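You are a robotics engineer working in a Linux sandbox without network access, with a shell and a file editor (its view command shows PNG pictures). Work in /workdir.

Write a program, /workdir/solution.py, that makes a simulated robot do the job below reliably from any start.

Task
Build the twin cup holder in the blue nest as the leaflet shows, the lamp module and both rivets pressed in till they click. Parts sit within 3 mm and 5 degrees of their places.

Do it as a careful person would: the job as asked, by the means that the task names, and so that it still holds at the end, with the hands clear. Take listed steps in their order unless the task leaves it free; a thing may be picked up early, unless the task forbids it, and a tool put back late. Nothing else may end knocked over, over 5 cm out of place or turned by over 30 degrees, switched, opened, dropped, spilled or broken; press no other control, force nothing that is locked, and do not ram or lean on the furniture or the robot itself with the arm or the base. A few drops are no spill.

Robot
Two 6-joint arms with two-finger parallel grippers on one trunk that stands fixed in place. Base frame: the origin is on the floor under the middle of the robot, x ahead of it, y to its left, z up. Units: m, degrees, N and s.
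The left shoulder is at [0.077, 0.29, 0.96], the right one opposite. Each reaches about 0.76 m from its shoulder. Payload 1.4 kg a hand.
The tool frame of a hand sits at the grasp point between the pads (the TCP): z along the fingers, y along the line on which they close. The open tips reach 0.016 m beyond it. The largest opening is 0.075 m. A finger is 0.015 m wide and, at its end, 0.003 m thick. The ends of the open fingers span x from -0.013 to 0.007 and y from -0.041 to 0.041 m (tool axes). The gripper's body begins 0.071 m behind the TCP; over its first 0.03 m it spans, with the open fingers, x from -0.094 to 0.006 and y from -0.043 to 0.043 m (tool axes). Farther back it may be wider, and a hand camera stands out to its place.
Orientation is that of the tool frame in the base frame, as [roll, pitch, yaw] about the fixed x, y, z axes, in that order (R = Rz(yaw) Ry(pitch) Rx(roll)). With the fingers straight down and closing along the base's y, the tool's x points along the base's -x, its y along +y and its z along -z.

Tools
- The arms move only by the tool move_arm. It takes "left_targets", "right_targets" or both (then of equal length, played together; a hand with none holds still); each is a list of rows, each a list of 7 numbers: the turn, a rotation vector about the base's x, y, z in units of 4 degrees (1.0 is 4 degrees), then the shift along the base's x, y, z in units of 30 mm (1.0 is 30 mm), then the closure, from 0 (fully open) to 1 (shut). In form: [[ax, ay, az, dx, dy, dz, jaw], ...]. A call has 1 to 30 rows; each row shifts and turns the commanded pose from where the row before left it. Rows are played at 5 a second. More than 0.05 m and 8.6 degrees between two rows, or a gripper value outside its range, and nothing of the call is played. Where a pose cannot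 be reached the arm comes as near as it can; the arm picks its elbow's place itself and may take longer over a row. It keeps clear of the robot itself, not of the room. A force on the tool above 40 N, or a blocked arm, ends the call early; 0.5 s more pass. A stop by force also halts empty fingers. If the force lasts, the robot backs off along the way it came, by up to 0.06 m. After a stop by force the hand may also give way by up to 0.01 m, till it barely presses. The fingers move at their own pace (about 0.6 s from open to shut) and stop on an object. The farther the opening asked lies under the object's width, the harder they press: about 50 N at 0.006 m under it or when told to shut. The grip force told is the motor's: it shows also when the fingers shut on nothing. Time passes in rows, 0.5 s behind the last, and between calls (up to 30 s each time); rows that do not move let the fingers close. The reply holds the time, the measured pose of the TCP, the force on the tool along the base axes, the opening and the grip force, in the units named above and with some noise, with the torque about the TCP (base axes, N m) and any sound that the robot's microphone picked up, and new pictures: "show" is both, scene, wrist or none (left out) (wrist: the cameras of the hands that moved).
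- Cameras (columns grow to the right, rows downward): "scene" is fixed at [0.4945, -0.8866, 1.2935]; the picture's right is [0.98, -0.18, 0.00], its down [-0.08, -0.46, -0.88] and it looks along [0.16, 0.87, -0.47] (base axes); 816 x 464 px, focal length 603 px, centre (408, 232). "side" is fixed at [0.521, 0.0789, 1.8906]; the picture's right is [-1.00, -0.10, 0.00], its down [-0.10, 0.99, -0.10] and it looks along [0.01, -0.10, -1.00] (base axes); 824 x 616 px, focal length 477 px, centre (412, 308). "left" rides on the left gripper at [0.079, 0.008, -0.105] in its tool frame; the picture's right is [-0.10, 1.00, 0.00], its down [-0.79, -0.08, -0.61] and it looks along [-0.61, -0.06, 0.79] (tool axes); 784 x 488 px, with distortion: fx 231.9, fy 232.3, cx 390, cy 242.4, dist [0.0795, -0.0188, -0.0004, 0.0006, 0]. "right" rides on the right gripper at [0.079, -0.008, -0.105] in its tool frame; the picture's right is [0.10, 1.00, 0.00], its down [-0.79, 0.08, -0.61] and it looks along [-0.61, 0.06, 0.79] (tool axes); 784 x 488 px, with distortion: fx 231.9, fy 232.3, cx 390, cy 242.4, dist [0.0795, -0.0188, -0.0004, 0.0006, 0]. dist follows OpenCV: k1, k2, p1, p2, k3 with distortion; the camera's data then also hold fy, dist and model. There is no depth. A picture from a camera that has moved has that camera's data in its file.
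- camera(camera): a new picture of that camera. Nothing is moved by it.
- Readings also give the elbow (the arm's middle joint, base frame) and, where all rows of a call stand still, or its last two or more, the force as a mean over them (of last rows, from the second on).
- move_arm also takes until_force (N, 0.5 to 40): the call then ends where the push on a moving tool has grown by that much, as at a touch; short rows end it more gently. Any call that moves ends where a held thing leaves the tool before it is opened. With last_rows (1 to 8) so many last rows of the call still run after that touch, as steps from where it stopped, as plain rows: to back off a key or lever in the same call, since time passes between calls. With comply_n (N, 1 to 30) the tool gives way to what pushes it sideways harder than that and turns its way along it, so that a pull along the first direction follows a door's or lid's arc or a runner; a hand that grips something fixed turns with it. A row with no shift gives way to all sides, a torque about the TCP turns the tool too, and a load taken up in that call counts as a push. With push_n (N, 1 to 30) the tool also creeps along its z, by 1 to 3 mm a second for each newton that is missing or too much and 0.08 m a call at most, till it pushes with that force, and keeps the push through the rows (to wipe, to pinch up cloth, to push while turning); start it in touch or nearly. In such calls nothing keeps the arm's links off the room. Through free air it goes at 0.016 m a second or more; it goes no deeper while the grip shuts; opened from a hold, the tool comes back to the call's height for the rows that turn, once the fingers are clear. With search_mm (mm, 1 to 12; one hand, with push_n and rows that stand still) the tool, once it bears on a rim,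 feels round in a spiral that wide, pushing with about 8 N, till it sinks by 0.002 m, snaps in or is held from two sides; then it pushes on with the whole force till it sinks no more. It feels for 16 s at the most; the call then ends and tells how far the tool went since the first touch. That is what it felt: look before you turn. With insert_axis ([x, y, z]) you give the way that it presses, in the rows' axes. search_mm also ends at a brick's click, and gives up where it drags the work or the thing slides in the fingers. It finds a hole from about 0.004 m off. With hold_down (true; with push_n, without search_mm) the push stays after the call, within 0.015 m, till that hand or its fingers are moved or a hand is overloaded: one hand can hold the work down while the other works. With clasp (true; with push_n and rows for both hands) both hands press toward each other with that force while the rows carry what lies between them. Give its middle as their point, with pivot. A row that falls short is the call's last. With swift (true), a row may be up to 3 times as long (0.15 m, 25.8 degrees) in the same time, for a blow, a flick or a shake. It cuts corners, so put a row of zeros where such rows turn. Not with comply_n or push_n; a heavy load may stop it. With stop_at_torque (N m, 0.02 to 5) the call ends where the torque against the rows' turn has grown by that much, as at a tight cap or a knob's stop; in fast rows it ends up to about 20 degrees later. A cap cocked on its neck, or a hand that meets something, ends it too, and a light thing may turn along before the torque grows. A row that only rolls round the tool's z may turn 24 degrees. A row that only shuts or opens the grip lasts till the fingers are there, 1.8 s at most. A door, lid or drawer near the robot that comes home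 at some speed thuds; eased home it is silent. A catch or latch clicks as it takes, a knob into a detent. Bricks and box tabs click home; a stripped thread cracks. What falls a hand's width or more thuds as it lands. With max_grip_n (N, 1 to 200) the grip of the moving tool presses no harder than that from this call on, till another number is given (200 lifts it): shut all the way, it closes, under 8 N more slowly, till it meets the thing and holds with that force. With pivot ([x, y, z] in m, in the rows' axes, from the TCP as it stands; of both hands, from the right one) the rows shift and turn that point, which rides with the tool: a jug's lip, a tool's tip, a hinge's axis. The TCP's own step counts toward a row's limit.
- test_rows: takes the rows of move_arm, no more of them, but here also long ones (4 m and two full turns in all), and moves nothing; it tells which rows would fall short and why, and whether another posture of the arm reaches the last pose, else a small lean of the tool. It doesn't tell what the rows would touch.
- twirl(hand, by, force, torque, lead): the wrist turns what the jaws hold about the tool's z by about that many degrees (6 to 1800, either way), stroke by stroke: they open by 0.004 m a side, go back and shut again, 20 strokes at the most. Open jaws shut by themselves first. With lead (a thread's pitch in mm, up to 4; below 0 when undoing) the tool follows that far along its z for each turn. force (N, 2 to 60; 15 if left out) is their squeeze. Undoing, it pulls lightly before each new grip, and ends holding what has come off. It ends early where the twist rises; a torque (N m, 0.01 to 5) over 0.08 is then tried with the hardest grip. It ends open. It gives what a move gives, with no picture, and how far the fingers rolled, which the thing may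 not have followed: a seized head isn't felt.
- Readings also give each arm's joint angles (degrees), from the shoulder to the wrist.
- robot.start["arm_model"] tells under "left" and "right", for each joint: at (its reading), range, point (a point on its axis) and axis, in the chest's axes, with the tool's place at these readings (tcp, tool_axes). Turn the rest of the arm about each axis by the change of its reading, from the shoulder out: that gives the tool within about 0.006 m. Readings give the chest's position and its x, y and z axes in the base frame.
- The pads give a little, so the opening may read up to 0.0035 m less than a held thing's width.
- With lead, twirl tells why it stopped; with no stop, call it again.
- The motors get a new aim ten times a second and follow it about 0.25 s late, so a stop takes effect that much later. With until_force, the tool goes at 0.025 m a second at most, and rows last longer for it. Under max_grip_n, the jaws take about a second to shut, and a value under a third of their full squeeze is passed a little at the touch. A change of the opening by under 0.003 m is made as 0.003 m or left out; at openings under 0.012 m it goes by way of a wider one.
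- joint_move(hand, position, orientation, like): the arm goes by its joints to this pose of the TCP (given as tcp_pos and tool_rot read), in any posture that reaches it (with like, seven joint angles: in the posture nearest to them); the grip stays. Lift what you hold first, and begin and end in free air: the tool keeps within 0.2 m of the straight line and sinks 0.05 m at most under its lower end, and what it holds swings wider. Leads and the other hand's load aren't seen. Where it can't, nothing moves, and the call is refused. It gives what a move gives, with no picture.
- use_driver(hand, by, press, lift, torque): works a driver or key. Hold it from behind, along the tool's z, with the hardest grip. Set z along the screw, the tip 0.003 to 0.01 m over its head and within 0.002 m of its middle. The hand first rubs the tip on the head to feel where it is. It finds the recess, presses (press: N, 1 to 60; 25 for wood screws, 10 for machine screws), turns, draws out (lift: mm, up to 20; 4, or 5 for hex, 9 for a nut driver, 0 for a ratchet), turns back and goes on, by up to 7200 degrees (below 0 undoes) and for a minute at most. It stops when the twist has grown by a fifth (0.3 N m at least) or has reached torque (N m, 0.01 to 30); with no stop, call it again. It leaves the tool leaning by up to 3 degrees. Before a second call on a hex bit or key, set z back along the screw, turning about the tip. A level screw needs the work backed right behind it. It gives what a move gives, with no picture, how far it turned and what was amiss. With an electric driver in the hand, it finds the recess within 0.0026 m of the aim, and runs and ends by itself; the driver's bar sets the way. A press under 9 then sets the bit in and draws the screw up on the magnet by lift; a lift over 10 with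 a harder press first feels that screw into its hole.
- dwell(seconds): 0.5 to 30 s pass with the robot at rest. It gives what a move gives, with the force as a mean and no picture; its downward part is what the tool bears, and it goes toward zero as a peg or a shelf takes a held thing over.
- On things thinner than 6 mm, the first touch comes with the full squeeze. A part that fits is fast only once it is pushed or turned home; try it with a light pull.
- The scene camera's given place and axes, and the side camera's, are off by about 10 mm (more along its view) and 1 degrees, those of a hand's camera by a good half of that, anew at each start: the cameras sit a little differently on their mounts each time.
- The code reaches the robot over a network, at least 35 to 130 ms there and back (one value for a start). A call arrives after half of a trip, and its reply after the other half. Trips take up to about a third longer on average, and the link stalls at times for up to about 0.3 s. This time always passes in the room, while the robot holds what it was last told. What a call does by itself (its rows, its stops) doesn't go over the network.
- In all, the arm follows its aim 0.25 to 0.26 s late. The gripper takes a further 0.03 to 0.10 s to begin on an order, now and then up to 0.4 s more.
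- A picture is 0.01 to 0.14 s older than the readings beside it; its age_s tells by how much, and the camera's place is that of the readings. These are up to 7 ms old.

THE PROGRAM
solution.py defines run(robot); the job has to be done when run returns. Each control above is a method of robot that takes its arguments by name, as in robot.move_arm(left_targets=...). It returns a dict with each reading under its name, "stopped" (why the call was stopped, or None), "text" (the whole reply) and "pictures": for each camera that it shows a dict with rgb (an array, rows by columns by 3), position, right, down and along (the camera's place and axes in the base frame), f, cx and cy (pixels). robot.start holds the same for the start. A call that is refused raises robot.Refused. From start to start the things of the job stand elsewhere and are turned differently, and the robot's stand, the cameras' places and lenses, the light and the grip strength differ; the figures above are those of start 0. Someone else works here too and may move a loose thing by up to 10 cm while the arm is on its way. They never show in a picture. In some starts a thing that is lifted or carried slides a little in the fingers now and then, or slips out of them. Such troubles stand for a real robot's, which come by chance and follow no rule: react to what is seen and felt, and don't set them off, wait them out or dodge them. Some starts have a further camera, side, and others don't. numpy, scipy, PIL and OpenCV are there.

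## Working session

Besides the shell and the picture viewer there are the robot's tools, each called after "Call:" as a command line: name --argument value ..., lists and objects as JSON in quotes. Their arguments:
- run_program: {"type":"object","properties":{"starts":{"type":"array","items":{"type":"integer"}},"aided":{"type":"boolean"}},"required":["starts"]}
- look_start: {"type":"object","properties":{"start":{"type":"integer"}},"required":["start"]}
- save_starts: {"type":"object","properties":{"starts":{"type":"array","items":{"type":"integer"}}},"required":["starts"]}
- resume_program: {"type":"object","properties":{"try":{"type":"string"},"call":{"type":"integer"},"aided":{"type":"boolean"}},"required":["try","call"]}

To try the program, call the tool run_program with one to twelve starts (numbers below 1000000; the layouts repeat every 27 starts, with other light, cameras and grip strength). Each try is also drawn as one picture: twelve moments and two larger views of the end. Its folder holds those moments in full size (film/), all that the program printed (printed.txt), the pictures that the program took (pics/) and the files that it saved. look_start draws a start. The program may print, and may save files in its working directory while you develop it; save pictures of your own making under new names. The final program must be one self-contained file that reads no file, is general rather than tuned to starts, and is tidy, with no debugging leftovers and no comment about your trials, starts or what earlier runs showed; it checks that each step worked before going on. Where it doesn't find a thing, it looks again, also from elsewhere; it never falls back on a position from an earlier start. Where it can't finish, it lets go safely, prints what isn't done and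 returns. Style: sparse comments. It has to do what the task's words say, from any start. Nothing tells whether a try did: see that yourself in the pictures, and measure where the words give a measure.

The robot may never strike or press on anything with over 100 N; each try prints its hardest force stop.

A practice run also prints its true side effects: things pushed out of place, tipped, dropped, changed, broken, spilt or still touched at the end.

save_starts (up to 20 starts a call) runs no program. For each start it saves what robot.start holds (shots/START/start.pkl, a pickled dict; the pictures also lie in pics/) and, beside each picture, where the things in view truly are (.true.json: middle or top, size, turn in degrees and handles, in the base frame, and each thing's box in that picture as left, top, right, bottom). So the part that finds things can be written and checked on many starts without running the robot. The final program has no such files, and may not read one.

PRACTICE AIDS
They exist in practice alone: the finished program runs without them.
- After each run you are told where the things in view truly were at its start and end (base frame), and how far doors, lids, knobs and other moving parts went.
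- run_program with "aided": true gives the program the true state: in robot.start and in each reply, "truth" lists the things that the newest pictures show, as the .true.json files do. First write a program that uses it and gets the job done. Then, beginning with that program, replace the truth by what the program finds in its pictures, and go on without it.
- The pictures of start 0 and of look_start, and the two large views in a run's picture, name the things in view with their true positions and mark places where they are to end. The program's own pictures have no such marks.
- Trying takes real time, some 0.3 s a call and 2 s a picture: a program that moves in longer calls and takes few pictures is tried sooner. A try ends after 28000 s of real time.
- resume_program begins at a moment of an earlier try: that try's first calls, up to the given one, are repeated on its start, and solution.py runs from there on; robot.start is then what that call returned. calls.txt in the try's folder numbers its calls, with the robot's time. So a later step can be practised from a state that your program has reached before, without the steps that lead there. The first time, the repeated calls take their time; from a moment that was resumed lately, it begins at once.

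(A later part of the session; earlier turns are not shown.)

```bash
cd /workdir; cat src/c_vision.py
```

```text
class View:
    """One picture with its lens; `node` is the frame of its camera."""

    def __init__(self, picture, node):
        self.node = node
        self.rgb = picture["rgb"]
        self.image = cv2.GaussianBlur(self.rgb.astype(np.float32), (0, 0), 0.6)
        self.f = np.array([picture["f"], picture.get("fy", picture["f"])], float)
        self.centre = np.array([picture["cx"], picture["cy"]], float) - 0.5
        self.dist = np.array(picture.get("dist", np.zeros(5)), float)
        self.size = np.array(self.rgb.shape[1::-1])

    def project(self, X):
        """Pixels of points in the camera's frame; far off for those outside the view."""
        x, y = np.moveaxis(X[..., :2] / np.maximum(X[..., 2:], 1e-4), -1, 0)
        k1, k2, p1, p2, k3 = self.dist
        r2 = np.minimum(x * x + y * y, 4.5)
        s = 1 + r2 * (k1 + r2 * (k2 + r2 * k3))
        return np.stack([x * s + 2 * p1 * x * y * (r2 < 4.5) + p2 * (r2 + 2 * x * x) * (r2 < 4.5),
                         y * s + 2 * p2 * x * y * (r2 < 4.5) + p1 * (r2 + 2 * y * y) * (r2 < 4.5)],
                        -1) * self.f + self.centre

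    def slope(self, X):
        """Change of the pixel with the point, as (points, 2, 3)."""
        uv = self.project(X)
        return np.stack([(self.project(X + e) - uv) * 1e6 for e in np.eye(3) * 1e-6], -1)

    def rays(self, uv):
        K = np.array([[self.f[0], 0, self.centre[0]], [0, self.f[1], self.centre[1]], [0, 0, 1]])
        flat = cv2.undistortPoints(np.asarray(uv, float).reshape(-1, 1, 2), K, self.dist)[:, 0]
        return np.c_[flat, np.ones(len(flat))]

    def inside(self, uv, margin=3):
        return ((uv > margin) & (uv < self.size - 1 - margin)).all(-1)

    def colours(self, uv):
        uv = uv.astype(np.float32)
        return cv2.remap(self.image, uv[..., 0], uv[..., 1], cv2.INTER_CUBIC, borderMode=cv2.BORDER_REPLICATE)


class Caster:
    """Casts a camera's rays at the modelled bodies."""

    def __init__(self, view, bodies):
        self.camera = view.node.T
        corners, colours, owners = [], [], []
        for k, body in enumerate(bodies):
            mesh, T = body.mesh, body.T
            tri = apply(inv(self.camera) @ T, mesh.V)[mesh.F]
            front = (np.linalg.det(tri) < -1e-15) & (tri[:, :, 2].max(1) > 0.005)
            light = 0.36 + 0.64 * np.clip(mesh.N[front] @ T[2, :3], -0.2, 1)
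            corners.append(tri[front])
            colours.append(mesh.colour[front] * light[:, None])
            owners.append(np.full(front.sum(), k))
        tri, self.colour, self.owner = np.vstack(corners), np.vstack(colours), np.concatenate(owners)
        self.solve = np.linalg.inv(tri.transpose(0, 2, 1))
        flat = tri[:, :, :2] / np.maximum(tri[:, :, 2:], 1e-4)
        behind = (tri[:, :, 2].min(1) < 0.005)[:, None]
        self.low, self.high = np.where(behind, -9, flat.min(1)), np.where(behind, 9, flat.max(1))

    def __call__(self, rays):
        """Depth, expected colour and body index (-1 for none) along each ray."""
        rays = rays / rays[:, 2:]
        nearness, face = np.zeros(len(rays)), np.full(len(rays), -1)
        cell = np.floor(rays[:, :2] * 6).astype(int) @ [1000, 1]
        for c in np.unique(cell):
            i = np.flatnonzero(cell == c)
            near = np.flatnonzero(((self.low <= rays[i, :2].max(0)) & (self.high >= rays[i, :2].min(0))).all(1))
            if len(near):
                a, b, c = (rays[i] @ self.solve[near, k].T for k in range(3))
                w = (a + b + c) * ((a >= 0) & (b >= 0) & (c >= 0))
                nearness[i] = w.max(1)
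                face[i] = np.where(nearness[i] > 0, near[w.argmax(1)], -1)
        way = rays @ self.camera[:3, :3].T
        reach = (TABLE_Z - self.camera[2, 3]) / np.minimum(way[:, 2], -1e-6)
        colour = np.where((reach * norm(way) < 2.0)[:, None], WOOD, WALL).astype(float)
        face[(nearness * reach < 1) & (reach > 0)] = -1
        colour[face >= 0] = self.colour[face[face >= 0]]
        return 1 / np.maximum(nearness, 1e-3), colour, np.where(face >= 0, self.owner[face], -1)


class Outline:
    """Points on the visible edges of the wanted bodies, with the colours expected on both sides."""

    def __init__(self, view, bodies, wanted, gap=3.0):
        self.view, self.bodies = view, wanted
        to_camera = inv(view.node.T)
        found = []
        for k, body in enumerate(wanted):
            mesh, T = body.mesh, to_camera @ body.T
            V, N = apply(T, mesh.V), mesh.N @ T[:3, :3].T
            a, b, f, g = mesh.edges.T
            one, two = (N[f] * V[a]).sum(1) < 0, (N[g] * V[a]).sum(1) < 0
            use = np.flatnonzero((one != two) | (one & mesh.sharp))
            a, b = a[use], b[use]
            span = norm(np.cross(unit(V[a]), unit(V[b]))) + 2.0 * ((V[a] * V[b]).sum(1) < 0)
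            count = np.floor(span * view.f[0] * 1.2 / gap + 0.6).astype(int)
            edge = np.repeat(np.arange(len(a)), count)
            t = ((np.arange(len(edge)) - np.repeat(np.cumsum(count) - count, count) + 0.5) / count[edge])[:, None]
            a, b = a[edge], b[edge]
            found.append(np.c_[V[a] * (1 - t) + V[b] * t, unit(V[b] - V[a]), mesh.V[a] * (1 - t) + mesh.V[b] * t,
                               np.full(len(a), k), a, b, t])
        found = np.vstack(found)
        found = found[(found[:, 2] > 0.015) & view.inside(view.project(found[:, :3]))]
        cast = Caster(view, bodies)
        found = found[cast(found[:, :3])[0] > found[:, 2] - 0.4 * MM]
        X = found[:, :3]
        slope = view.slope(X)
        along = unit(np.einsum("nij,nj->ni", slope, found[:, 3:6]))
        normal = np.c_[-along[:, 1], along[:, 0]]
        step = np.c_[np.linalg.solve(slope[:, :, :2], normal[:, :, None])[:, :, 0], np.zeros(len(X))]
        far_a, near_a, near_b, far_b = np.split(cast(np.vstack([X + s * step for s in (-2.2, -0.6, 0.6, 2.2)]))[1], 4)
        contrast = norm(near_b - near_a)
        crowded = (norm(far_a - near_a) + norm(far_b - near_b)) / np.maximum(contrast, 1)
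        keep = contrast > 0.2 * np.maximum(norm(near_a), norm(near_b))
        self.point, self.body, self.source = found[keep, 6:9], found[keep, 9].astype(int), found[keep, 10:]
        self.normal, self.before, self.after = normal[keep], near_a[keep], near_b[keep]
        self.trust = 1 / (1 + 2 * crowded[keep] ** 2)

    def world(self):
        T = np.array([body.T for body in self.bodies])[self.body]
        return np.einsum("nij,nj->ni", T[:, :3, :3], self.point) + T[:, :3, 3]

    def pixels(self):
        return self.view.project(apply(inv(self.view.node.T), self.world()))

    def response(self, offsets):
        """How well each offset along the normals looks like the expected edge (0 to 1), and the gradient there."""
        line = self.pixels()[:, None] + self.normal[:, None] * offsets[None, :, None]
        side = (self.normal[:, ::-1] * [0.7, -0.7])[:, None]
        profile = (self.view.colours(line + side) + self.view.colours(line - side)) / 2
        n = max(1, int(round(1.5 / (offsets[1] - offsets[0]))))
        padded = np.pad(profile, ((0, 0), (n, n), (0, 0)), mode="edge")
        before, after = padded[:, :-2 * n], padded[:, 2 * n:]
        expected = unit(self.after - self.before)[:, None]
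        rise = ((after - before) * expected).sum(-1)
        level = np.maximum(norm(after), norm(before)) + 12
        wanted = norm(self.after - self.before) / (np.maximum(norm(self.after), norm(self.before)) + 12)
        strength = np.clip(rise / level / (0.5 * wanted[:, None]), 0, 1)
        hue = sum(norm(seen / (norm(seen)[..., None] + 25) - (due / (norm(due)[:, None] + 25))[:, None]
                       * (norm(seen) / (norm(seen) + 25) * (norm(due)[:, None] + 25) / norm(due)[:, None])[..., None])
                  ** 2 for seen, due in ((before, self.before), (after, self.after)))
        gradient = np.gradient((profile * expected).sum(-1), axis=1)
        return strength * (rise / (norm(after - before) + 1)).clip(0) ** 2 / (1 + hue / 0.04), gradient

    def match(self, reach):
        """Looks along the normals for the edges; sets where each was seen and its weight."""
        if not len(self.point):
            self.seen, self.quality, self.offset = np.zeros((0, 2)), np.zeros(0), np.zeros(0)
            return
        offsets = np.arange(-reach - 2, reach + 2.01, 0.5)
        score, g = self.response(offsets)
        peak = np.zeros(g.shape, bool)
        peak[:, 1:-1] = (g[:, 1:-1] > g[:, :-2]) & (g[:, 1:-1] >= g[:, 2:])
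        score = score * (peak & (np.abs(offsets) <= reach))
        rows = np.arange(len(g))
        best = (score * np.exp(-(offsets / reach) ** 2)).argmax(1).clip(1, len(offsets) - 2)
        a, b, c = g[rows, best - 1], g[rows, best], g[rows, best + 1]
        self.offset = offsets[best] + 0.25 * ((a - c) / np.minimum(a - 2 * b + c, -1e-6)).clip(-1, 1)
        self.seen = self.pixels() + self.normal * self.offset[:, None]
        self.quality = np.where(score[rows, best] > 0.15, score[rows, best], 0)

    def residual(self):
        return ((self.seen - self.pixels()) * self.normal).sum(1)

    def normal_equations(self, scale):
        """Information matrix and gradient for the twists of the bodies, each in its own frame."""
        camera, r = self.view.node.T, self.residual()
        push = np.einsum("ni,nij->nj", self.normal, self.view.slope(apply(inv(camera), self.world()))) @ camera[:3, :3].T
        weight = self.quality * self.trust / (1 + (r / scale) ** 2) ** 2 / (1 + 0.3 * scale ** 2)
        H, g = np.zeros((6 * len(self.bodies),) * 2), np.zeros(6 * len(self.bodies))
        for k, body in enumerate(self.bodies):
            mine, slot = self.body == k, slice(6 * k, 6 * k + 6)
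            along = push[mine] @ body.T[:3, :3]
            J = np.c_[along, np.cross(self.point[mine], along)]
            H[slot, slot], g[slot] = J.T @ (J * weight[mine, None]), J.T @ (weight * r)[mine]
        return H, g

    def agreement(self, *bodies):
        """Count of the bodies' expected edge points, and the share of them that was seen in place."""
        mine = np.isin(self.body, [k for k, body in enumerate(self.bodies) if body in bodies])
        hit = (self.quality > 0.2) & (np.abs(self.residual()) < 1.0)
        return self.trust[mine].sum(), self.trust[mine & hit].sum() / (self.trust[mine].sum() + 1e-9)


class Belief:
    """Joint Gaussian estimate of all uncertain frames: joint offsets, camera mounts, trays and parts."""

    def __init__(self):
        self.slots, self.cov, self.bodies = {}, np.zeros((0, 0)), []

    def node(self, name, parent=None, local=None, cov=None, mesh=None):
        node = Node(name, parent, local, mesh)
        if mesh is not None:
            self.bodies.append(node)
        if cov is not None:
            self.slots[node] = slice(len(self.cov), len(self.cov) + 6)
            self.cov = np.pad(self.cov, (0, 6))
            self.loosen(node, cov)
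        return node

    def loosen(self, node, cov):
        self.cov[self.slots[node], self.slots[node]] += cov

    def reset(self, node, cov):
        self.cov[self.slots[node]] = self.cov[:, self.slots[node]] = 0
        self.loosen(node, cov)

    def state(self):
        return [node.local for node in self.slots], self.cov.copy()

    def restore(self, state):
        for node, local in zip(self.slots, state[0]):
            node.local = local
        self.cov = state[1].copy()

    def lever(self, body, camera):
        """How the body's pose, as the camera sees it, changes with the state."""
        A, to_body = np.zeros((6, len(self.cov))), inv(body.T)
        for sign, frame in ((1, body), (-1, camera)):
            for node in frame.lineage():
                if node in self.slots:
                    A[:, self.slots[node]] += sign * adjoint(to_body @ node.T)
        return A

    def fuse(self, view, wanted, reaches=(8, 5, 3, 2, 1.5), prior=None):
        """Corrects the estimate till the wanted bodies' outlines lie on the picture's edges."""
        means, drawn = (prior or self.state())[0], None
        for reach in reaches:
            if drawn is None or (len(drawn) and np.percentile(norm(outline.pixels() - drawn), 95) > 1.5):
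                outline = Outline(view, self.bodies, wanted)
                drawn = outline.pixels()
            outline.match(reach)
            A = np.vstack([self.lever(body, view.node) for body in wanted])
            gain, shift = self.cov @ A.T, np.concatenate([twist(inv(m) @ n.local) for n, m in zip(self.slots, means)])
            for _ in range(3):
                H, g = outline.normal_equations(0.3 * reach)
                mix = np.linalg.inv(np.eye(len(H)) + H @ A @ gain)
                shift = gain @ mix @ (g + H @ A @ shift)
                for (node, slot), mean in zip(self.slots.items(), means):
                    node.local = mean @ pose(shift[slot][:3], shift[slot][3:])
        self.cov = self.cov - gain @ mix @ H @ gain.T
        self.cov = (self.cov + self.cov.T) / 2
        return outline

    def sweep(self, view, wanted, node, trials, blur=2):
        """Moves the node by that trial pose (in its own frame) at which most edges fit; returns their share."""
        outline = Outline(view, self.bodies, wanted, gap=4.0)
        if len(outline.point) < 8:
            return 0.0
        use = slice(None, None, len(outline.point) // 300 + 1)
        X, normal, trust = outline.world()[use], outline.normal[use], outline.trust[use]
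        expected = unit(outline.after - outline.before)[use].astype(np.float32)
        moves = node.T @ trials @ inv(node.T)
        moves = inv(view.node.T) @ (np.linalg.inv(moves) if node in view.node.lineage() else moves)
        soft, scores = cv2.GaussianBlur(view.image, (0, 0), blur), []
        for some in np.array_split(moves.astype(np.float32), len(moves) // 1000 + 1):
            uv = view.project(X.astype(np.float32) @ some[:, :3, :3].transpose(0, 2, 1) + some[:, None, :3, 3])
            before, after = (cv2.remap(soft, (uv + s * normal).astype(np.float32), None, cv2.INTER_LINEAR)
                             for s in (-blur, blur))
            rise = ((after - before) * expected).sum(-1)
            fit = np.tanh(4 * rise / (np.maximum(norm(after), norm(before)) + 20)) * np.abs(rise) / (norm(after - before) + 1)
            scores.append((fit * view.inside(uv)) @ trust)
        scores = np.concatenate(scores)
        node.local = node.local @ trials[scores.argmax()]
        return scores.max() / trust.sum()


def grid(**axes):
    """Trial poses over the named axes (x, y, z in mm; roll, pitch, yaw in degrees), each as (limit, step)."""
    values = [np.arange(-axes[k][0], axes[k][0] + 1e-6, axes[k][1]) if k in axes else [0.0]
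              for k in ("x", "y", "z", "roll", "pitch", "yaw")]
    values = np.stack(np.meshgrid(*values), -1).reshape(-1, 6)
    trials = np.tile(np.eye(4), (len(values), 1, 1))
    trials[:, :3, :3], trials[:, :3, 3] = Rotation.from_rotvec(values[:, 3:] * DEG).as_matrix(), values[:, :3] * MM
    return trials
```

```bash
cd /workdir; cat src/d_arm.py src/e_cell.py
```

```text
PAD = np.array([0, 0, 11]) * MM
# The joints stick, so every fine pose is approached with each joint running the same way.
SENSE = np.array([1, 1, 1, -1, 1, 1])
RUN_UP = np.array([1.8, 1.0, 1.6, 1.2, 2.0, 2.2])
LAG = np.array([0.27, 0.65, 0.45, 0.67, 0.51, 0.59])
STIFFNESS = np.array([80, 80, 80, 10, 10, 10]) * DEG
CLEAR_Z = 0.85


def tool_pose(point, azimuth, tilt):
    """Tool pose with the pads at the point (mm), the fingers leaning by tilt towards the azimuth."""
    return place(*point, azimuth) @ pose(turn=(0, np.pi - tilt * DEG, 0)) @ pose(-PAD)


def spin(angles):
    T = np.tile(np.eye(4), (len(angles), 1, 1))
    T[:, 0, 0] = T[:, 1, 1] = np.cos(angles * DEG)
    T[:, 1, 0] = np.sin(angles * DEG)
    T[:, 0, 1] = -T[:, 1, 0]
    return T


class Hand:
    """One arm: its kinematics with their learnt errors, and the rows waiting to be played."""

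    def __init__(self, name, start, belief):
        self.name, self.belief, self.side = name, belief, 1 if name == "left" else -1
        model, chest = start["arm_model"][name], np.array(start["chest position"])
        self.joints = np.flatnonzero(norm(np.array(model["axis"])) > 0.5)
        self.zero, self.range = np.array(model["at"])[self.joints], np.array(model["range"])[self.joints]
        frames = [pose(chest + model["point"][k], Rotation.align_vectors([model["axis"][k]], [[0, 0, 1]])[0].as_rotvec())
                  for k in self.joints]
        frames.append(pose(chest + model["tcp"], turn_of(np.array(model["tool_axes"]).T)))
        self.links = [inv(a) @ b for a, b in zip([np.eye(4)] + frames, frames)]
        self.bones, self.errors = [Node("bone")], []
        for _ in self.joints:
            self.errors.append(belief.node("joint", self.bones[-1], cov=spread(0.3, (0.05, 0.05, 2.0))))
            self.bones.append(Node("bone", self.errors[-1]))
        self.tool = belief.node("tool", self.bones[-1], cov=spread(1, 0.2))
        self.grip = belief.node("grip", self.tool, pose(PAD), spread(0, 0))
        self.jaws = [belief.node("jaw", self.tool, mesh=jaw_mesh(s)) for s in (1, -1)]
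        belief.node("palm", self.tool, mesh=palm_mesh())
        self.read(start)
        picture = start["pictures"][name]
        mount = pose(picture["position"], turn_of(np.array([picture[k] for k in ("right", "down", "along")]).T))
        self.camera = belief.node("camera", self.tool, inv(self.reading) @ mount, spread(5, 0.4))
        self.aim, self.last, self.lead = self.reading, self.q, SENSE * LAG
        self.rows, self.closure, self.held, self.goal = [], 1 - self.gap / 75, None, None

    def read(self, reply):
        self.reading = pose(reply[self.name + "_tcp_pos"],
                            Rotation.from_euler("xyz", reply[self.name + "_tool_rot"], degrees=True).as_rotvec())
        self.q = self.solve([self.reading], np.array(reply[self.name + "_joint angles"])[self.joints], True)[0][0]
        self.gap, self.force = reply[self.name + "_finger_gap"] / MM, np.array(reply[self.name + "_ft_force"])
        for bone, turn, link in zip(self.bones, spin(np.r_[0, self.q - self.zero]), self.links):
            bone.local = turn @ link
        for jaw, s in zip(self.jaws, (1, -1)):
            jaw.local = place(y=s * self.gap / 2)

    def forward(self, q, as_read=False):
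        """Tool poses and Jacobians for rows of joint readings: the true ones, or those the robot would tell."""
        links = self.links if as_read else [a @ e.local for a, e in zip(self.links, self.errors + [self.tool])]
        T, frames = np.tile(links[0], (len(q), 1, 1)), []
        for angles, link in zip((q - self.zero).T, links[1:]):
            frames.append(T)
            T = T @ spin(angles) @ link
        axes, points = (np.stack([F[:, :3, k] for F in frames], -1) for k in (2, 3))
        return T, np.concatenate([np.cross(axes, T[:, :3, 3:] - points, axis=1), axes], 1)

    def solve(self, poses, seed=(0, 40, 80, 30, 90, 0), as_read=False):
        """Joint readings for the tool poses, and how far (m) each stays off."""
        poses, weight = np.array(poses), np.array([1, 1, 1, 0.2, 0.2, 0.2])
        q = np.zeros((len(poses), 6)) + seed
        low = np.maximum(self.range[:, 0], [-180, -180, 20, -180, -180, -180])
        for _ in range(40):
            T, J = self.forward(q, as_read)
            turn = Rotation.from_matrix(poses[:, :3, :3] @ T[:, :3, :3].transpose(0, 2, 1)).as_rotvec()
            error, J = np.c_[poses[:, :3, 3] - T[:, :3, 3], turn] * weight, J * weight[:, None]
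            if norm(error).max() < 2e-6:
                break
            across = J.transpose(0, 2, 1)
            step = np.linalg.solve(across @ J + 1e-5 * np.eye(6), across @ error[:, :, None])[:, :, 0] / DEG
            q = np.clip(q + step / np.maximum(1, np.abs(step).max(1) / 20)[:, None], low, self.range[:, 1])
        return q, norm(error)

    def room(self, poses):
        """Degrees left to the nearest joint limit or to a stretched elbow at each pose."""
        q, off = self.solve(poses)
        room = np.minimum(q - self.range[:, 0], self.range[:, 1] - q).min(1)
        return np.minimum(room, (q[:, 2] - 34) / 1.5) - off / MM

    def queue(self, joints):
        for q, T in zip(joints, self.forward(np.array(joints), True)[0]):
            turn, shift = turn_of(T @ inv(self.aim)) / (4 * DEG), (T[:3, 3] - self.aim[:3, 3]) / (30 * MM)
            parts = int(max(norm(turn) / 2.1, norm(shift) / 1.6)) + 1
            self.rows += [[*map(float, np.r_[turn, shift] / parts), float(self.closure)]] * parts
            self.aim, self.last = T, q

    def pause(self, rows=1):
        self.queue([self.last] * rows)

    def open_to(self, gap):
        self.closure = np.clip(1 - gap / 75, 0, 1)

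    def steps(self, a, b, step):
        return int(max(norm(b[:3, 3] - a[:3, 3]) / (step * MM), norm(turn_of(b @ inv(a))) / (7.5 * DEG))) + 1

    def slide(self, goal, step=15):
        """Straight move from the commanded pose."""
        here = self.forward([self.last - self.lead])[0][0]
        shift, turn = goal[:3, 3] - here[:3, 3], turn_of(goal @ inv(here))
        path = [pose(here[:3, 3] + t * shift, t * turn) @ pose(turn=turn_of(here))
                for t in np.linspace(0, 1, self.steps(here, goal, step) + 1)[1:]]
        self.queue(self.solve(path, self.last)[0] + self.lead)

    def hang(self):
        """How far the fingers or what they hold reach below the tool point."""
        if self.held is None:
            return 0.02
        return max(0.02, self.tool.T[2, 3] - apply(self.held.T, self.held.mesh.V)[:, 2].min())

    def travel(self, goal, floor=CLEAR_Z):
        """Goes up, across above the floor and down to the goal."""
        self.tool.local, self.goal = np.eye(4), None
        self.belief.reset(self.tool, spread((1.2, 1.2, 1.2), 0.25))
        level = floor + self.hang()
        here = self.forward([self.last - self.lead])[0][0]
        if here[2, 3] < level:
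            self.slide(raised(here, (level - here[2, 3]) / MM), 22)
            self.pause()
        over = raised(goal, max(0, level - goal[2, 3]) / MM)
        a, b = self.last - self.lead, self.solve([over])[0][0]
        count = max(self.steps(here, over, 40), int(np.abs(b - a).max() / 9) + 1)
        seeds = a + np.linspace(0, 1, count + 1)[1:, None] * (b - a)
        path = self.forward(seeds)[0]
        path[:, 2, 3] = np.maximum(path[:, 2, 3], level)
        self.queue(self.solve(path, seeds)[0] + self.lead)
        if over[2, 3] > goal[2, 3] + 5 * MM:
            self.pause()
            self.slide(goal, 25)

    def settle(self, goal, height=22):
        """Comes down on the goal from above, the joints run up so that their lag is known."""
        heights = np.array([1, 1, 0.85, 0.6, 0.33, 0.14, 0.04, 0]) * height
        run_up = np.array([1, 1, 0.55, 0.22, 0.06, 0, 0, 0])[:, None] * RUN_UP * SENSE
        q = self.solve([raised(goal, h) for h in heights], self.last)[0]
        self.queue(q + self.lead - run_up)
        self.goal = q[-1]

    def plunge(self, goal, rows=4):
        """Goes straight down from a settled pose."""
        height = (self.tool.T[2, 3] - goal[2, 3]) / MM
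        heights = height * (1 - np.linspace(0, 1, max(rows, int(height / 8)) + 1)[1:]) ** 1.3
        self.queue(self.solve([raised(goal, h) for h in heights], self.q)[0] + self.lead)
        self.goal = None

    def rise(self, height):
        """Goes straight up, the joints that turn back first taking up their lag."""
        heights = np.r_[0, 2, 5, np.arange(10, height, 10), height]
        q = self.solve([raised(self.tool.T, h) for h in heights], self.q)[0]
        lead = self.lead + LAG * (np.tanh(q[3] - q[0]) - SENSE)
        self.queue(q + lead)

    def strain(self, q, force, point=PAD):
        """How far the joints must be sent beyond q to push with this force at a point of the tool."""
        (T,), (J,) = self.forward([q])
        return J.T @ np.r_[force, np.cross(T[:3, :3] @ point, force)] / STIFFNESS

    def bear(self, q, force, rows=3):
        """Aims at the joint readings q while pushing with a force."""
        self.queue(np.linspace(self.last, q + self.lead - SENSE * LAG + self.strain(q, force), rows + 1)[1:])

    def learn(self):
        """Takes what the last approach fell short by into the lead."""
        if self.goal is not None:
            miss = norm((self.forward([self.goal])[0][0] - self.tool.T)[:3, 3]) / MM
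            self.lead = np.clip(self.lead + (self.goal - self.q) * np.clip(0.3 + miss / 8, 0.4, 0.9), -5, 5)
        self.goal = None

    def resync(self):
        self.rows, self.aim, self.last, self.goal = [], self.reading, self.q, None


class GiveUp(Exception):
    pass


FLAT = (1, 1, 0), (0, 0, 1)


def on_table(shift, turn):
    return spread(np.multiply(FLAT[0], shift), np.multiply(FLAT[1], turn))


class Cell:
    """The robot together with what it knows of the table."""

    def __init__(self, robot):
        self.robot, self.belief = robot, Belief()
        self.hands = [Hand(name, robot.start, self.belief) for name in ("left", "right")]
        self.nest = self.belief.node("nest", None, place(z=-500), spread(0, 0), nest_mesh())
        self.trays, self.kits = {}, {}
        for hand in self.hands:
            tray = self.trays[hand] = self.belief.node("tray", None, place(z=-500), spread(0, 0), tray_mesh())
            kit = [("mat", mat_mesh(), -134, 87, 0), ("ring", ring_mesh(), -134, -24, 7),
                   ("rivet", rivet_mesh(), -134, -110, 0)]
            kit += [("finger", finger_mesh(), -220, y, -10.3) for y in (-20, 35, 90)]
            kit += ([("housing", housing_mesh(), 0, 0, 0)] if hand.side > 0 else
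                    [("plate", plate_mesh(), 0, 0, 7), ("lamp", lamp_mesh(), -220, -85, 0)])
            self.kits[hand] = [self.belief.node(name, tray, place(*at), spread((0.5, 0.5, 0.2), (0.3, 0.3, 1)), mesh)
                               for name, mesh, *at in kit]

    def parts(self, name):
        return [body for body in self.belief.bodies if body.name == name]

    def play(self, show="none", **options):
        """Plays the waiting rows of both hands together; returns the last reply."""
        moving = [hand for hand in self.hands if hand.rows]
        while any(hand.rows for hand in moving):
            count, targets = min(30, max(len(hand.rows) for hand in moving)), {}
            for hand in moving:
                still = [[0.0] * 6 + [float(hand.closure)]] * count
                targets[hand.name + "_targets"], hand.rows = (hand.rows + still)[:count], hand.rows[count:]
            last = not any(hand.rows for hand in moving)
            reply = self.robot.move_arm(**targets, **options, show=show if last else "none")
            for hand in self.hands:
                hand.read(reply)
            if reply["stopped"]:
                for hand in moving:
                    hand.resync()
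        for hand in moving:
            hand.learn()
        return reply

    def anchor(self, hand):
        """Restates the commanded pose outright, since rows only add to it."""
        angles = np.zeros(7)
        angles[hand.joints] = hand.q
        turn = Rotation.from_matrix(hand.aim[:3, :3]).as_euler("xyz", degrees=True)
        q = hand.q
        hand.read(self.robot.joint_move(hand=hand.name, position=hand.aim[:3, 3].tolist(), orientation=turn.tolist(),
                                        like=angles.tolist()))
        say('anchor', hand.name, hand.lead, hand.last - q, hand.last - hand.q, tw(inv(hand.aim) @ hand.reading))
        hand.lead = SENSE * LAG

    def picture(self, hand):
        """Plays what is waiting and takes a picture with this hand's camera."""
        if any(other.rows for other in self.hands if other is not hand):
            self.play()
        reply = self.play("wrist") if hand.rows else {"stopped": True}
        if reply["stopped"]:
            hand.pause()
            reply = self.play("wrist")
        self.belief.loosen(hand.tool, spread(0.5, 0.1))
        return View(reply["pictures"][hand.name], hand.camera)

    def around(self, base):
        """The base and all that stands on it."""
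        return [body for body in self.belief.bodies if base in body.lineage()]

    def spots(self, view, mask, height):
        """Where the mask's patches lie on a level plane, with their pixel counts."""
        _, _, stats, centres = cv2.connectedComponentsWithStats(mask.astype(np.uint8))
        camera = view.node.T
        rays = view.rays(centres) @ camera[:3, :3].T
        points = camera[:3, 3] + rays * ((height - camera[2, 3]) / np.minimum(rays[:, 2:], -1e-3))
        keep = (points[:, 0] > 0.2) & (points[:, 0] < 0.82) & (stats[:, 4] >= 6) & (np.arange(len(points)) > 0)
        return points[keep] / MM, stats[keep, 4]

    def find_camera(self, hand, view):
        """Finds how the camera sits on the hand from the fingers in its picture."""
        state = self.belief.state()
        self.belief.sweep(view, hand.jaws, hand.camera, grid(x=(15, 1.5), y=(16.5, 1.5), z=(15, 3)))
        if self.belief.fuse(view, hand.jaws, (5, 3, 2, 1.5)).agreement(*hand.jaws)[1] > 0.55:
            return True
        self.belief.restore(state)
        return False

    def find_tray(self, hand, view):
        """Finds the hand's tray by its row of three orange noses."""
        red, green, blue = view.image.transpose(2, 0, 1)
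        noses, _ = self.spots(view, (red > 1.7 * green + 8) & (red > 2.2 * blue + 8), 0.776)
        noses, tray, state = noses[noses[:, 1] * hand.side > 0], self.trays[hand], self.belief.state()
        for a in noses:
            for b in noses:
                span, middle = b - a, (a + b) / 2
                if 85 < span[1] < 140 and abs(span[0]) < 45 and norm(noses - middle).min() < 9:
                    yaw = np.arctan2(-span[0], span[1]) / DEG
                    tray.local = place(*middle[:2], TABLE_Z / MM + TRAY_TOP, yaw) @ place(231, -35)
                    self.belief.reset(tray, on_table(80, 10))
                    outline = self.belief.fuse(view, self.around(tray), (10, 14, 14, 10, 8, 5, 3, 2, 1.5))
                    if outline.agreement(*self.around(tray))[1] > 0.55:
                        return True
                    self.belief.restore(state)
        return False

    def find_nest(self, view):
        """Finds the blue nest, with whatever stands in it."""
        red, green, blue = view.image.transpose(2, 0, 1)
        patches, areas = self.spots(view, (blue > 1.6 * red + 8) & (blue > 1.15 * green), TABLE_Z + NEST_TOP * MM)
        near = np.abs(patches[:, 1]) < 300
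        if not near.any() or areas[near].max() < 150:
            return False
        state, bodies = self.belief.state(), self.around(self.nest)
        self.nest.local = place(*patches[near][areas[near].argmax(), :2], TABLE_Z / MM, yaw_of(self.nest.T))
        self.belief.sweep(view, bodies, self.nest, grid(x=(60, 6), y=(72, 6), yaw=(32, 4)), 3)
        self.belief.sweep(view, bodies, self.nest, grid(x=(10, 2.5), y=(10, 2.5), yaw=(6, 1.5)))
        self.belief.reset(self.nest, on_table(20, 8))
        if self.belief.fuse(view, bodies).agreement(self.nest)[1] > 0.45:
            return True
        self.belief.restore(state)
        return False

    def survey(self):
        """Finds the camera mounts, both trays and the nest, from further viewpoints where one is missed."""
        mounted, trays, nest_seen = set(), set(), False
        views = ((340, 230, 1010, 0, 20, 75), (400, 150, 960, -25, 35, 20), (380, 300, 980, 10, 15, 60),
                 (330, 120, 1000, -15, 25, 40), (420, 220, 950, -10, 25, 75), (300, 260, 960, 0, 10, 50))
        for k, (x, y, z, azimuth, tilt, gap) in enumerate(views):
            if k >= 2 and nest_seen and len(trays) == 2:
                return
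            for hand in self.hands:
                hand.open_to(gap)
                hand.travel(tool_pose((x, hand.side * y, z), hand.side * azimuth, tilt))
                hand.pause(2)
            self.play()
            for hand in self.hands:
                view = self.picture(hand)
                if hand in mounted:
                    self.belief.fuse(view, hand.jaws, (2, 1.5))
                elif self.find_camera(hand, view):
                    mounted.add(hand)
                else:
                    continue
                if hand in trays:
                    self.belief.fuse(view, self.around(self.trays[hand]), (10, 8, 5, 3, 2, 1.5))
                elif self.find_tray(hand, view):
                    trays.add(hand)
                if k >= 1 and hand in trays:
                    nest_seen = self.find_nest(view) or nest_seen
        if not nest_seen or len(trays) < 2:
            raise GiveUp("the nest and both trays were not found")
```

```bash
cd /workdir; cat src/f_plan.py src/g_job.py; cat dev/harness.py dev/t4.py
```

```text
class Kind:
    """How a sort of part is held and how it goes in; lengths in millimetres."""

    def __init__(self, grips, play, entry, turns=1):
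        self.grips, self.play, self.entry = grips, play, entry
        self.turns = [place(yaw=360 * k / turns) for k in range(turns)]


# A grip is x, y, the height of the lowest fingertip corner, the azimuth and the width, in the part's frame.
KINDS = {
    "nest": Kind([(-5, 0, RECESS_Z + 1, a, 25.5) for a in (0, -6, 6, -12, 12)], 24, 9),
    "housing": Kind([(0, 0, 38, 0, 37)], 16, NEST_TOP - RECESS_Z, 2),
    "mat": Kind([(22.5, 0, 9, 0, 14)], 15, RIM_Z - FLOOR_Z),
    "finger": Kind([(0, 0, 36, 0, 20), (0, 0, 36, 180, 20), (0, 0, 36, 90, 10), (0, 0, 36, -90, 10)], 14,
                   RIM_Z - POCKET_Z),
    "lamp": Kind([(0, 0, 1.5, 0, 17.6), (0, 0, 1.5, 90, 27.7)], 12, 12, 2),
    "ring": Kind([(0, 40.8, 1, 0, 3.7), (0, -40.8, 1, 0, 3.7)], 14, 9.3, 24),
    "plate": Kind([(0, 0, -1.5, 0, 33)], 18, 6, 2),
    "rivet": Kind([(0, 0, 2, 0, 16)], 12, 18, 24),
}
TILTS = np.arange(10, 52.1, 3)
TIP = np.array([6.4, 0, 16]) * MM


def grip_pose(grip, tilt):
    x, y, low, azimuth, _ = grip
    rise = (TIP - PAD) / MM @ [np.sin(tilt * DEG), 0, np.cos(tilt * DEG)]
    return tool_pose((x, y, low + rise), azimuth, tilt)


class Relief:
    """Height map of the table and all on it, to keep the hand clear."""
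    CORNER, SIZE = np.array([150, -700]), (1400, 750)

    def __init__(self, bodies):
        faces = np.vstack([apply(b.T, b.mesh.V)[b.mesh.F[b.mesh.N @ b.T[2, :3] > 0.1]] for b in bodies]) / MM
        height = np.full(self.SIZE, TABLE_Z / MM, np.float32)
        for face in faces[np.argsort(faces[:, :, 2].max(1))]:
            cv2.fillConvexPoly(height, np.round(face[:, :2] - self.CORNER).astype(np.int32), face[:, 2].max())
        self.maps = {m: cv2.dilate(height, np.ones((2 * m - 1, 2 * m - 1))) for m in (1, 3, 6)}
        rings = jaw_mesh(1).V[4:-4].reshape(-1, 4, 3)
        self.jaw = np.vstack([rings[:-1] * t + rings[1:] * (1 - t) for t in (0, 0.25, 0.5, 0.75)]).reshape(-1, 3)
        body = [(x, y * s, z) for x in (-94, -45, 6) for y, z in ((0, -71), (43, -71), (66, -101)) for s in (-1, 1)]
        body += [(79 + 18 * np.cos(a), y, -105 + 18 * np.sin(a)) for a in np.arange(8) * np.pi / 4
                 for y in range(-28, 29, 8)]
        self.body = np.array(body) * MM

    def depth(self, tools, points, margin):
        X = (points @ tools[:, :3, :3].transpose(0, 2, 1) + tools[:, None, :3, 3]) / MM
        cell = np.clip(np.round(X[..., :2] - self.CORNER).astype(int), 0, np.array(self.SIZE[::-1]) - 1)
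        return (self.maps[margin][cell[..., 1], cell[..., 0]] - X[..., 2]).max(1)

    def crowding(self, tools, gap):
        """A cost for each tool pose: none in the clear, over 50 where the hand would touch something."""
        jaws = np.vstack([(self.jaw + [0, gap / 2 * MM, 0]) * [1, s, 1] for s in (-1, 1)])
        return (50 * (self.depth(tools, jaws, 1) > 0.3) + 2 * (self.depth(tools, jaws, 3) > 0.3)
                + 50 * (self.depth(tools, self.body, 3) > -2) + 3 * (self.depth(tools, self.body, 6) > -7))


def awkwardness(hand, tools, rise, relief, gap):
    """Cost of working at each tool pose, and up to `rise` above it."""
    room = np.minimum(hand.room(tools), hand.room(raised(tools, rise)))
    return np.maximum(0, 16 - room) ** 2 / 30 + 50 * (room < 1) + relief.crowding(tools, gap)


def choose_grip(hand, part, seat, relief):
    """The cheapest way for a hand to take a part to its seat: cost, grip, tilt, and the turns at both ends."""
    kind, options = KINDS[part.name], []
    for grip in kind.grips:
        cost, turns = TILTS / 8 + abs((grip[3] + 45) % 90 - 45) / 6, []
        for T, rise, gap in ((part.T, 50, grip[4] + kind.play), (seat, kind.entry + 30, grip[4] + 6)):
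            tools = np.array([T @ turn @ grip_pose(grip, tilt) for tilt in TILTS for turn in kind.turns])
            costs = awkwardness(hand, tools, rise, relief, gap).reshape(len(TILTS), -1)
            cost = cost + costs.min(1)
            turns.append(costs.argmin(1))
        k = cost.argmin()
        options.append((cost[k], grip, TILTS[k], kind.turns[turns[0][k]], kind.turns[turns[1][k]]))
    return min(options, key=lambda option: option[0])


def seats(side):
    """Where the parts of one side belong, in the housing's frame."""
    well = place(y=side * WELL_Y)
    return {"mat": [raised(well, FLOOR_Z)], "ring": [raised(well, RIM_Z)],
            "finger": [well @ place(yaw=side * angle) @ place(POCKET_R, 0, POCKET_Z) for angle in POCKET_ANGLES],
            "lamp": [place(z=RIM_Z)], "plate": [place(z=POST_Z)],
            "rivet": [place(side * BOSS_X, 0, POST_Z + PLATE_THICK)]}


class Lost(Exception):
    """A part is not where it was thought to be."""


def level(T, height):
    return place(*T[:2, 3] / MM, height / MM, yaw_of(T))


def towards(T, goal, shift, turn):
    """The pose that lies at most so many millimetres and degrees from T on the way to the goal."""
    way, angle = (goal[:3, 3] - T[:3, 3]) / MM, yaw_of(inv(T) @ goal)
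    way *= min(1, shift / max(norm(way), 1e-6))
    return place(*way) @ T @ place(yaw=np.clip(angle, -turn, turn))


def astray(part, T):
    """How far (mm) the part's corners lie sideways from where they would be at the pose T."""
    return norm((apply(part.T, part.mesh.V) - apply(T, part.mesh.V))[:, :2]).max() / MM


class Job(Cell):
    def __init__(self, robot):
        super().__init__(robot)
        self.housing, self.home, self.fitted = self.parts("housing")[0], None, []

    def relief(self):
        return Relief([b for b in self.belief.bodies if not any(hand.tool in b.lineage() for hand in self.hands)])

    def park(self, hand):
        hand.travel(tool_pose((330, hand.side * 380, 980), 0, 10))

    def look(self, hand, thing):
        """Takes a picture and fits what is held and the thing with all around it."""
        view, group = self.picture(hand), self.around(thing.lineage()[-1])
        wanted = group + ([] if hand.held is None else self.around(hand.held))
        prior, fits = self.belief.state(), []
        for wide in (False, True):
            if wide:
                self.belief.loosen(hand.tool, spread(5, 0.5))
                self.belief.sweep(view, group, hand.tool, grid(x=(14, 2), y=(14, 2), z=(15, 3)))
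            outline = self.belief.fuse(view, wanted, (6, 4, 3, 2, 1.5), prior)
            fits.append((outline.agreement(*group)[1] - 0.06 * wide, outline, self.belief.state()))
            self.belief.restore(prior)
            if fits[0][0] > 0.55:
                break
        share, outline, state = max(fits, key=lambda fit: fit[0])
        if share < 0.3:
            raise Lost(thing)
        self.belief.restore(state)
        return outline

    def fetch(self, hand, part, grip, tilt):
        """Lowers the open fingers round a part and grips it."""
        kind, held = KINDS[part.name], grip_pose(grip, tilt)
        top = part.mesh.V[:, 2].max() / MM - grip[2]
        for other in self.hands:
            if other is not hand:
                self.park(other)
        self.play() if any(h.rows for h in self.hands) else 0
        self.anchor(hand)
        hand.open_to(grip[4] + kind.play)
        hand.travel(raised(part.T @ held, top + 55))
        hand.settle(raised(part.T @ held, top + 30))
        self.look(hand, part)
        for _ in range(4):
            hand.settle(raised(part.T @ held, top + 4))
            outline = self.look(hand, part)
            miss = (hand.tool.T - raised(part.T @ held, top + 4))[:3, 3] / MM
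            say('fetch miss', miss, hand.lead)
            if norm(miss) < 2:
                break
        if outline.agreement(part)[1] < 0.3:
            raise Lost(part)
        hand.plunge(part.T @ held)
        self.play()
        say('at part', tw(inv(part.T @ held) @ hand.tool.T))
        hand.open_to(0)
        hand.pause(2)
        self.play()
        say('gap', hand.gap)
        if abs(hand.gap + 0.5 - grip[4]) > 3:
            raise Lost(part)
        hand.grip.local, hand.idle_lead = pose(PAD), hand.lead
        ideal = inv(held @ pose(PAD))
        off = twist(part.pose_in(hand.grip) @ inv(ideal)) * [1, 0, 1, 0, 1, 0]
        part.parent, part.local, hand.held = hand.grip, pose(off[:3], off[3:]) @ ideal, part
        self.belief.reset(part, spread(0, 0))
        if part.name == "mat":
            part.mesh = mat_mesh((hand.gap + 0.5) / 15)
        self.belief.reset(hand.grip, spread((1, 0.5, 1), (0.7, 2, 0.7)))

    def let_go(self, hand, parent, gap):
        hand.lead = hand.idle_lead
        hand.bear(hand.q, np.zeros(3))
        hand.pause()
        hand.open_to(gap)
        hand.pause(2)
        part, hand.held = hand.held, None
        part.hang_on(parent)
        self.belief.reset(part, spread(1.5, 2))
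        if part.name == "mat":
            part.mesh = mat_mesh()
        self.play()
        hand.rise(45)

    def draw_nest(self):
        """Draws the nest to the table's front, where the hands can work on it from above."""
        corners = [apply(self.trays[h].T, np.array([TRAY_FRONT, -h.side * TRAY_SIDE, 0]) * MM) for h in self.hands]
        x, y, _ = np.mean(corners, 0) / MM
        goal, relief = place(max(440, x + 25), y, TABLE_Z / MM), self.relief()
        options = [(choose_grip(hand, self.nest, goal, relief), hand) for hand in self.hands]
        (cost, grip, tilt, _, _), hand = min(options, key=lambda option: option[0][0])
        say('nest', hand.name, cost, grip, tilt, tw(goal))
        self.fetch(hand, self.nest, grip, tilt)
        self.home, pull = level(self.nest.T, TABLE_Z), 12
        # As it slides, the web turns square to the jaws.
        self.nest.local = self.nest.local @ place(yaw=grip[3])
        for _ in range(16):
            here = level(self.nest.T, TABLE_Z)
            way = (goal - here)[:3, 3]
            say('drag', tw(here), pull, hand.last - hand.q)
            if way[0] > -6 * MM:
                break
            target = towards(here, goal, 40, 6)
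            q = hand.solve([target @ hand.tool.pose_in(self.nest)], hand.q)[0][0]
            hand.bear(q, pull * (unit(way) + [0, 0, 0.55]), 5)
            self.play()
            pull = np.clip(pull + 0.1 * (target - self.nest.T)[:3, 3] @ unit(way) / MM, 6, 24)
        self.let_go(hand, None, 45)
        hand.travel(tool_pose(self.nest.T[:3, 3] / MM + [20, 0, 170], 0, 15))
        if not self.find_nest(self.picture(hand)):
            raise Lost(self.nest)
        say('nest at', tw(self.nest.T))

    def lower(self, hand, part, parent, seat):
        """Lines the held part up over its seat and puts it in; tells whether it went in."""
        entry = KINDS[part.name].entry

        def over(height):
            return raised(parent.T @ seat, height) @ hand.tool.pose_in(part)

        hand.settle(over(entry + 22))
        self.look(hand, parent)
        for k in range(7):
            hand.settle(over(entry + 3.5))
            self.look(hand, parent)
            say('place miss', astray(part, parent.T @ seat).round(2), tw(inv(parent.T @ seat) @ part.T), hand.lead, 'grip', tw(inv(pose(PAD)) @ hand.grip.local))
            if astray(part, parent.T @ seat) < 0.9 + 0.15 * k:
                break
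        hand.plunge(over(-1))
        self.play()
        say('plunged', tw(inv(parent.T @ seat) @ part.T))
        if (inv(parent.T @ seat) @ part.T)[2, 3] > 1.5 * MM:
            q = hand.solve([over((inv(parent.T @ seat) @ part.T)[2, 3] / MM - 2)], hand.q)[0][0]
            hand.bear(q, np.array([0, 0, -4]))
            for angle in np.arange(12) * 60 * DEG:
                hand.bear(q, np.array([1.2 * np.cos(angle), 1.2 * np.sin(angle), -4]), 1)
            hand.bear(q, np.array([0, 0, -3]), 1)
            self.play()
            say('shaken', tw(inv(parent.T @ seat) @ part.T))
        self.look(hand, parent)
        say('seen', tw(inv(parent.T @ seat) @ part.T))
        return (inv(parent.T @ seat) @ part.T)[2, 3] < (entry - 4) * MM

    def press(self, hand, part, parent, seat):
        q = hand.solve([parent.T @ seat @ hand.tool.pose_in(part)], hand.q)[0][0]
        for force in (6, 10, 14, 18, 22, 26, 30):
            hand.bear(q, np.array([0, 0, -force]))
            reply = self.play()
            say('press', force, hand.force, hand.last - hand.q, tw(inv(parent.T @ seat) @ part.T))
            if "snap" in reply["text"] or reply["stopped"]:
                break
        hand.bear(hand.q, np.array([0, 0, -1]))
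        self.play()
        self.look(hand, parent)
        say('pressed', tw(inv(parent.T @ seat) @ part.T))

    def install(self, owner, name, parent, seat):
        relief = self.relief()
        loose = [part for part in self.kits[owner] + self.parts(name) if part.name == name and part not in self.fitted]
        options = []
        for hand in sorted(self.hands, key=lambda hand: hand is not owner):
            for part in loose:
                if not options or min(option[0] for option in options) > 8:
                    options.append((*choose_grip(hand, part, parent.T @ seat, relief), hand, part))
        cost, grip, tilt, turn, twirl, hand, part = min(options, key=lambda option: option[0])
        say('INSTALL', name, hand.name, cost, grip, tilt, yaw_of(turn), yaw_of(twirl))
        part.local, seat = part.local @ turn, seat @ twirl
        self.fetch(hand, part, grip, tilt)
        hand.rise(30)
        hand.travel(raised(parent.T @ seat, KINDS[name].entry + 45) @ hand.tool.pose_in(part))
        for _ in range(4):
            if self.lower(hand, part, parent, seat):
                break
            hand.rise(25)
        if name in ("lamp", "rivet"):
            self.press(hand, part, parent, seat)
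        self.let_go(hand, parent, grip[4] + 7)
        self.look(hand, parent)
        say('RESULT', name, tw(inv(seat) @ part.local))
        self.fitted.append(part)

    def return_nest(self):
        """Pushes the nest back to where it stood, with the shut fingertips of both hands on its front face."""
        tips = {hand: grip_pose((-NEST_X - 3, hand.side * 62, 5.5, -hand.side * 8, 0), 49) for hand in self.hands}
        back = {hand: place(-12) @ tips[hand] for hand in self.hands}
        for hand in self.hands:
            hand.open_to(0)
            hand.travel(raised(self.nest.T @ place(-25) @ tips[hand], 110))
        for hand in self.hands:
            self.look(hand, self.nest)
        for hand in self.hands:
            hand.slide(raised(self.nest.T @ back[hand], 50))
            hand.settle(raised(self.nest.T @ back[hand], 20))
        for hand in self.hands:
            self.look(hand, self.nest)
        for hand in self.hands:
            hand.settle(self.nest.T @ back[hand])
        self.play()
        for hand in self.hands:
            say('tips', tw(inv(self.nest.T @ back[hand]) @ hand.tool.T))
            hand.slide(self.nest.T @ tips[hand], 5)
        self.play()
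        push, goal = {hand: 6.0 for hand in self.hands}, self.home @ place(-10)
        for _ in range(20):
            here = self.nest.T
            way = (goal - here)[:3, 3]
            say('push', tw(here), list(push.values()), [h.last - h.q for h in self.hands], [h.tool.T[2, 3] for h in self.hands])
            if way[0] < 6 * MM:
                break
            target = towards(here, goal, 30, abs(yaw_of(inv(here) @ goal)) * 30 * MM / norm(way))
            for hand in self.hands:
                q = hand.solve([target @ tips[hand]], hand.q)[0][0]
                hand.bear(q, push[hand] * unit(way) - [0, 0, max(0, 0.87 * push[hand] - 7)], 5)
            self.play()
            left, right = (apply(hand.tool.T @ inv(tips[hand]), [0, hand.side * 62 * MM, 0]) for hand in self.hands)
            across = left - right
            self.nest.local = place(*(left + right)[:2] / 2 / MM, TABLE_Z / MM, np.arctan2(-across[0], across[1]) / DEG)
            for hand in self.hands:
                short = (target @ tips[hand] - hand.tool.T)[:3, 3] @ unit(way) / MM
                push[hand] = np.clip(push[hand] + 0.1 * short, 3, 14)
        for hand in self.hands:
            hand.bear(hand.solve([self.nest.T @ place(-20) @ tips[hand]], hand.q)[0][0], np.zeros(3), 4)
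        self.play()
        for hand in self.hands:
            hand.slide(raised(self.nest.T @ place(-50) @ tips[hand], 110))
            self.park(hand)
        self.play()

    def steps(self):
        left, right = self.hands
        steps = [(left, "housing", self.nest, place(z=RECESS_Z))]
        for name in ("mat", "finger", "lamp", "ring", "plate", "rivet"):
            for hand in [right] if name in ("lamp", "plate") else self.hands:
                steps += [(hand, name, self.housing, seat) for seat in seats(hand.side)[name]]
        return steps


# ---- development harness
import os, pickle, time, io
np.set_printoptions(precision=2, suppress=True, linewidth=170)
DEV = dict(n=0, calls=0, t=0.0, robot=None, log=open('log.txt', 'w') if __name__ != 'offline' else None, save=True)
MESH = dict(tray=tray_mesh, nest=nest_mesh, housing=housing_mesh, mat=mat_mesh, finger=finger_mesh, lamp=lamp_mesh,
            ring=ring_mesh, plate=plate_mesh, rivet=rivet_mesh, palm=palm_mesh)
def say(*a):
    s = f"[{DEV['calls']} {DEV['t']:.0f}s] " + ' '.join(str(x) for x in a)
    if DEV['log']: DEV['log'].write(s + '\n'); DEV['log'].flush()
    else: print(s)
def tw(T): return twist(T) * np.r_[[1000] * 3, [1 / DEG] * 3]
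class Pk(pickle.Pickler):
    def persistent_id(s, o):
        if isinstance(o, type) and globals().get(o.__name__) is o and o.__module__ == __name__: return ('c', o.__name__)
        if isinstance(o, Mesh): return ('m', None)
        if o is DEV['robot'] and o is not None: return ('r', None)
class Upk(pickle.Unpickler):
    def persistent_load(s, p): return globals()[p[1]] if p[0] == 'c' else DEV['robot'] if p[0] == 'r' else 'mesh'
def dump(o, f):
    with open(f, 'wb') as h: Pk(h).dump(o)
def remesh(belief):
    made, k = {}, 0
    for b in belief.bodies:
        if b.name == 'jaw': b.mesh = jaw_mesh(1 - 2 * (k % 2)); k += 1
        else: b.mesh = made.setdefault(b.name, None) or made.__setitem__(b.name, MESH[b.name]()) or made[b.name]
def undump(f): return Upk(open(f, 'rb')).load()
class Proxy:
    def __init__(s, r): s.r, s.start, s.Refused = r, r.start, r.Refused
    def __getattr__(s, name):
        def f(**k):
            o = getattr(s.r, name)(**k); DEV['calls'] += 1; DEV['t'] = o.get('time', DEV['t'])
            if 'truth' in o: DEV['truth'] = o['truth']
            if o.get('stopped'): say('STOPPED', o['stopped'])
            extra = [l for l in o.get('text', '').split('\n') if not l.startswith(('left_', 'right_', 'time', 'chest', 'left joints', 'right joints', 'stops so far')) and name != 'camera']
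            if extra: say('TEXT', extra)
            DEV['last'] = o
            return o
        return f
def overlay(view, o, k=2):
    im = (255 * (view.rgb[:340, :, ::-1] / 255.) ** .6).astype(np.uint8)
    im = cv2.resize(im, None, fx=k, fy=k, interpolation=cv2.INTER_CUBIC)
    ok = (o.quality > 0.2) & (np.abs(o.residual()) < 1)
    for (u, v), q in zip(o.pixels(), ok):
        cv2.circle(im, (int((u + .5) * k * 16 - 8), int((v + .5) * k * 16 - 8)), 11, (0, 255, 0) if q else (0, 0, 255), -1, cv2.LINE_AA, 4)
    return im
_fuse = Belief.fuse
def fuse(s, view, wanted, *a, **k):
    t = time.process_time(); DEV['n'] += 1; n = DEV['n']
    before = {b: b.pose_in(view.node) for b in wanted}
    if DEV['save']:
        os.makedirs('fit', exist_ok=True)
        image, rgb = view.image, view.rgb; view.image = view.rgb = None; view.call = DEV['calls']
        dump((s, view, wanted, a, k), f'fit/{n:03d}.pkl'); view.image, view.rgb = image, rgb
    o = _fuse(s, view, wanted, *a, **k)
    say('fit', n, '%.1fs' % (time.process_time() - t), ' '.join('%s:%d/%.2f/%.1f' % (b.name, *o.agreement(b), norm(tw(inv(before[b]) @ b.pose_in(view.node))[:3])) for b in wanted if o.agreement(b)[0] > 3))
    if DEV['save']: cv2.imwrite(f'fit/{n:03d}.jpg', overlay(view, o), [1, 88])
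    return o
Belief.fuse = fuse
def truth(name): return [(t['centre'], t['yaw'] + 90, t['tilt']) for t in DEV.get('truth', []) if name in t['name']]
def checkpoint(job, tag):
    os.makedirs('ck', exist_ok=True); dump(job, f"ck/{DEV['calls']:03d}_{tag}.pkl"); say('CHECKPOINT', tag)
def resume(path):
    job = undump(path); remesh(job.belief); DEV['calls'] = int(os.path.basename(path).split('_')[0]); return job
def begin(robot):
    DEV['robot'] = Proxy(robot); DEV['truth'] = robot.start.get('truth', []); return DEV['robot']
def run(robot):
    r=begin(robot)
    if FROM: 
        c = resume(FROM)
        for hand in c.hands: hand.read(robot.start)
    else:
        c=Job(r);c.survey();checkpoint(c,'survey')
    if c.home is None: c.draw_nest();c.play() if any(h.rows for h in c.hands) else 0;checkpoint(c,'drawn')
    for k,s in list(enumerate(c.steps()))[len(c.fitted):UPTO]:
        c.install(*s);checkpoint(c,f'{k}{s[1]}')
    if UPTO>15: c.return_nest()
```

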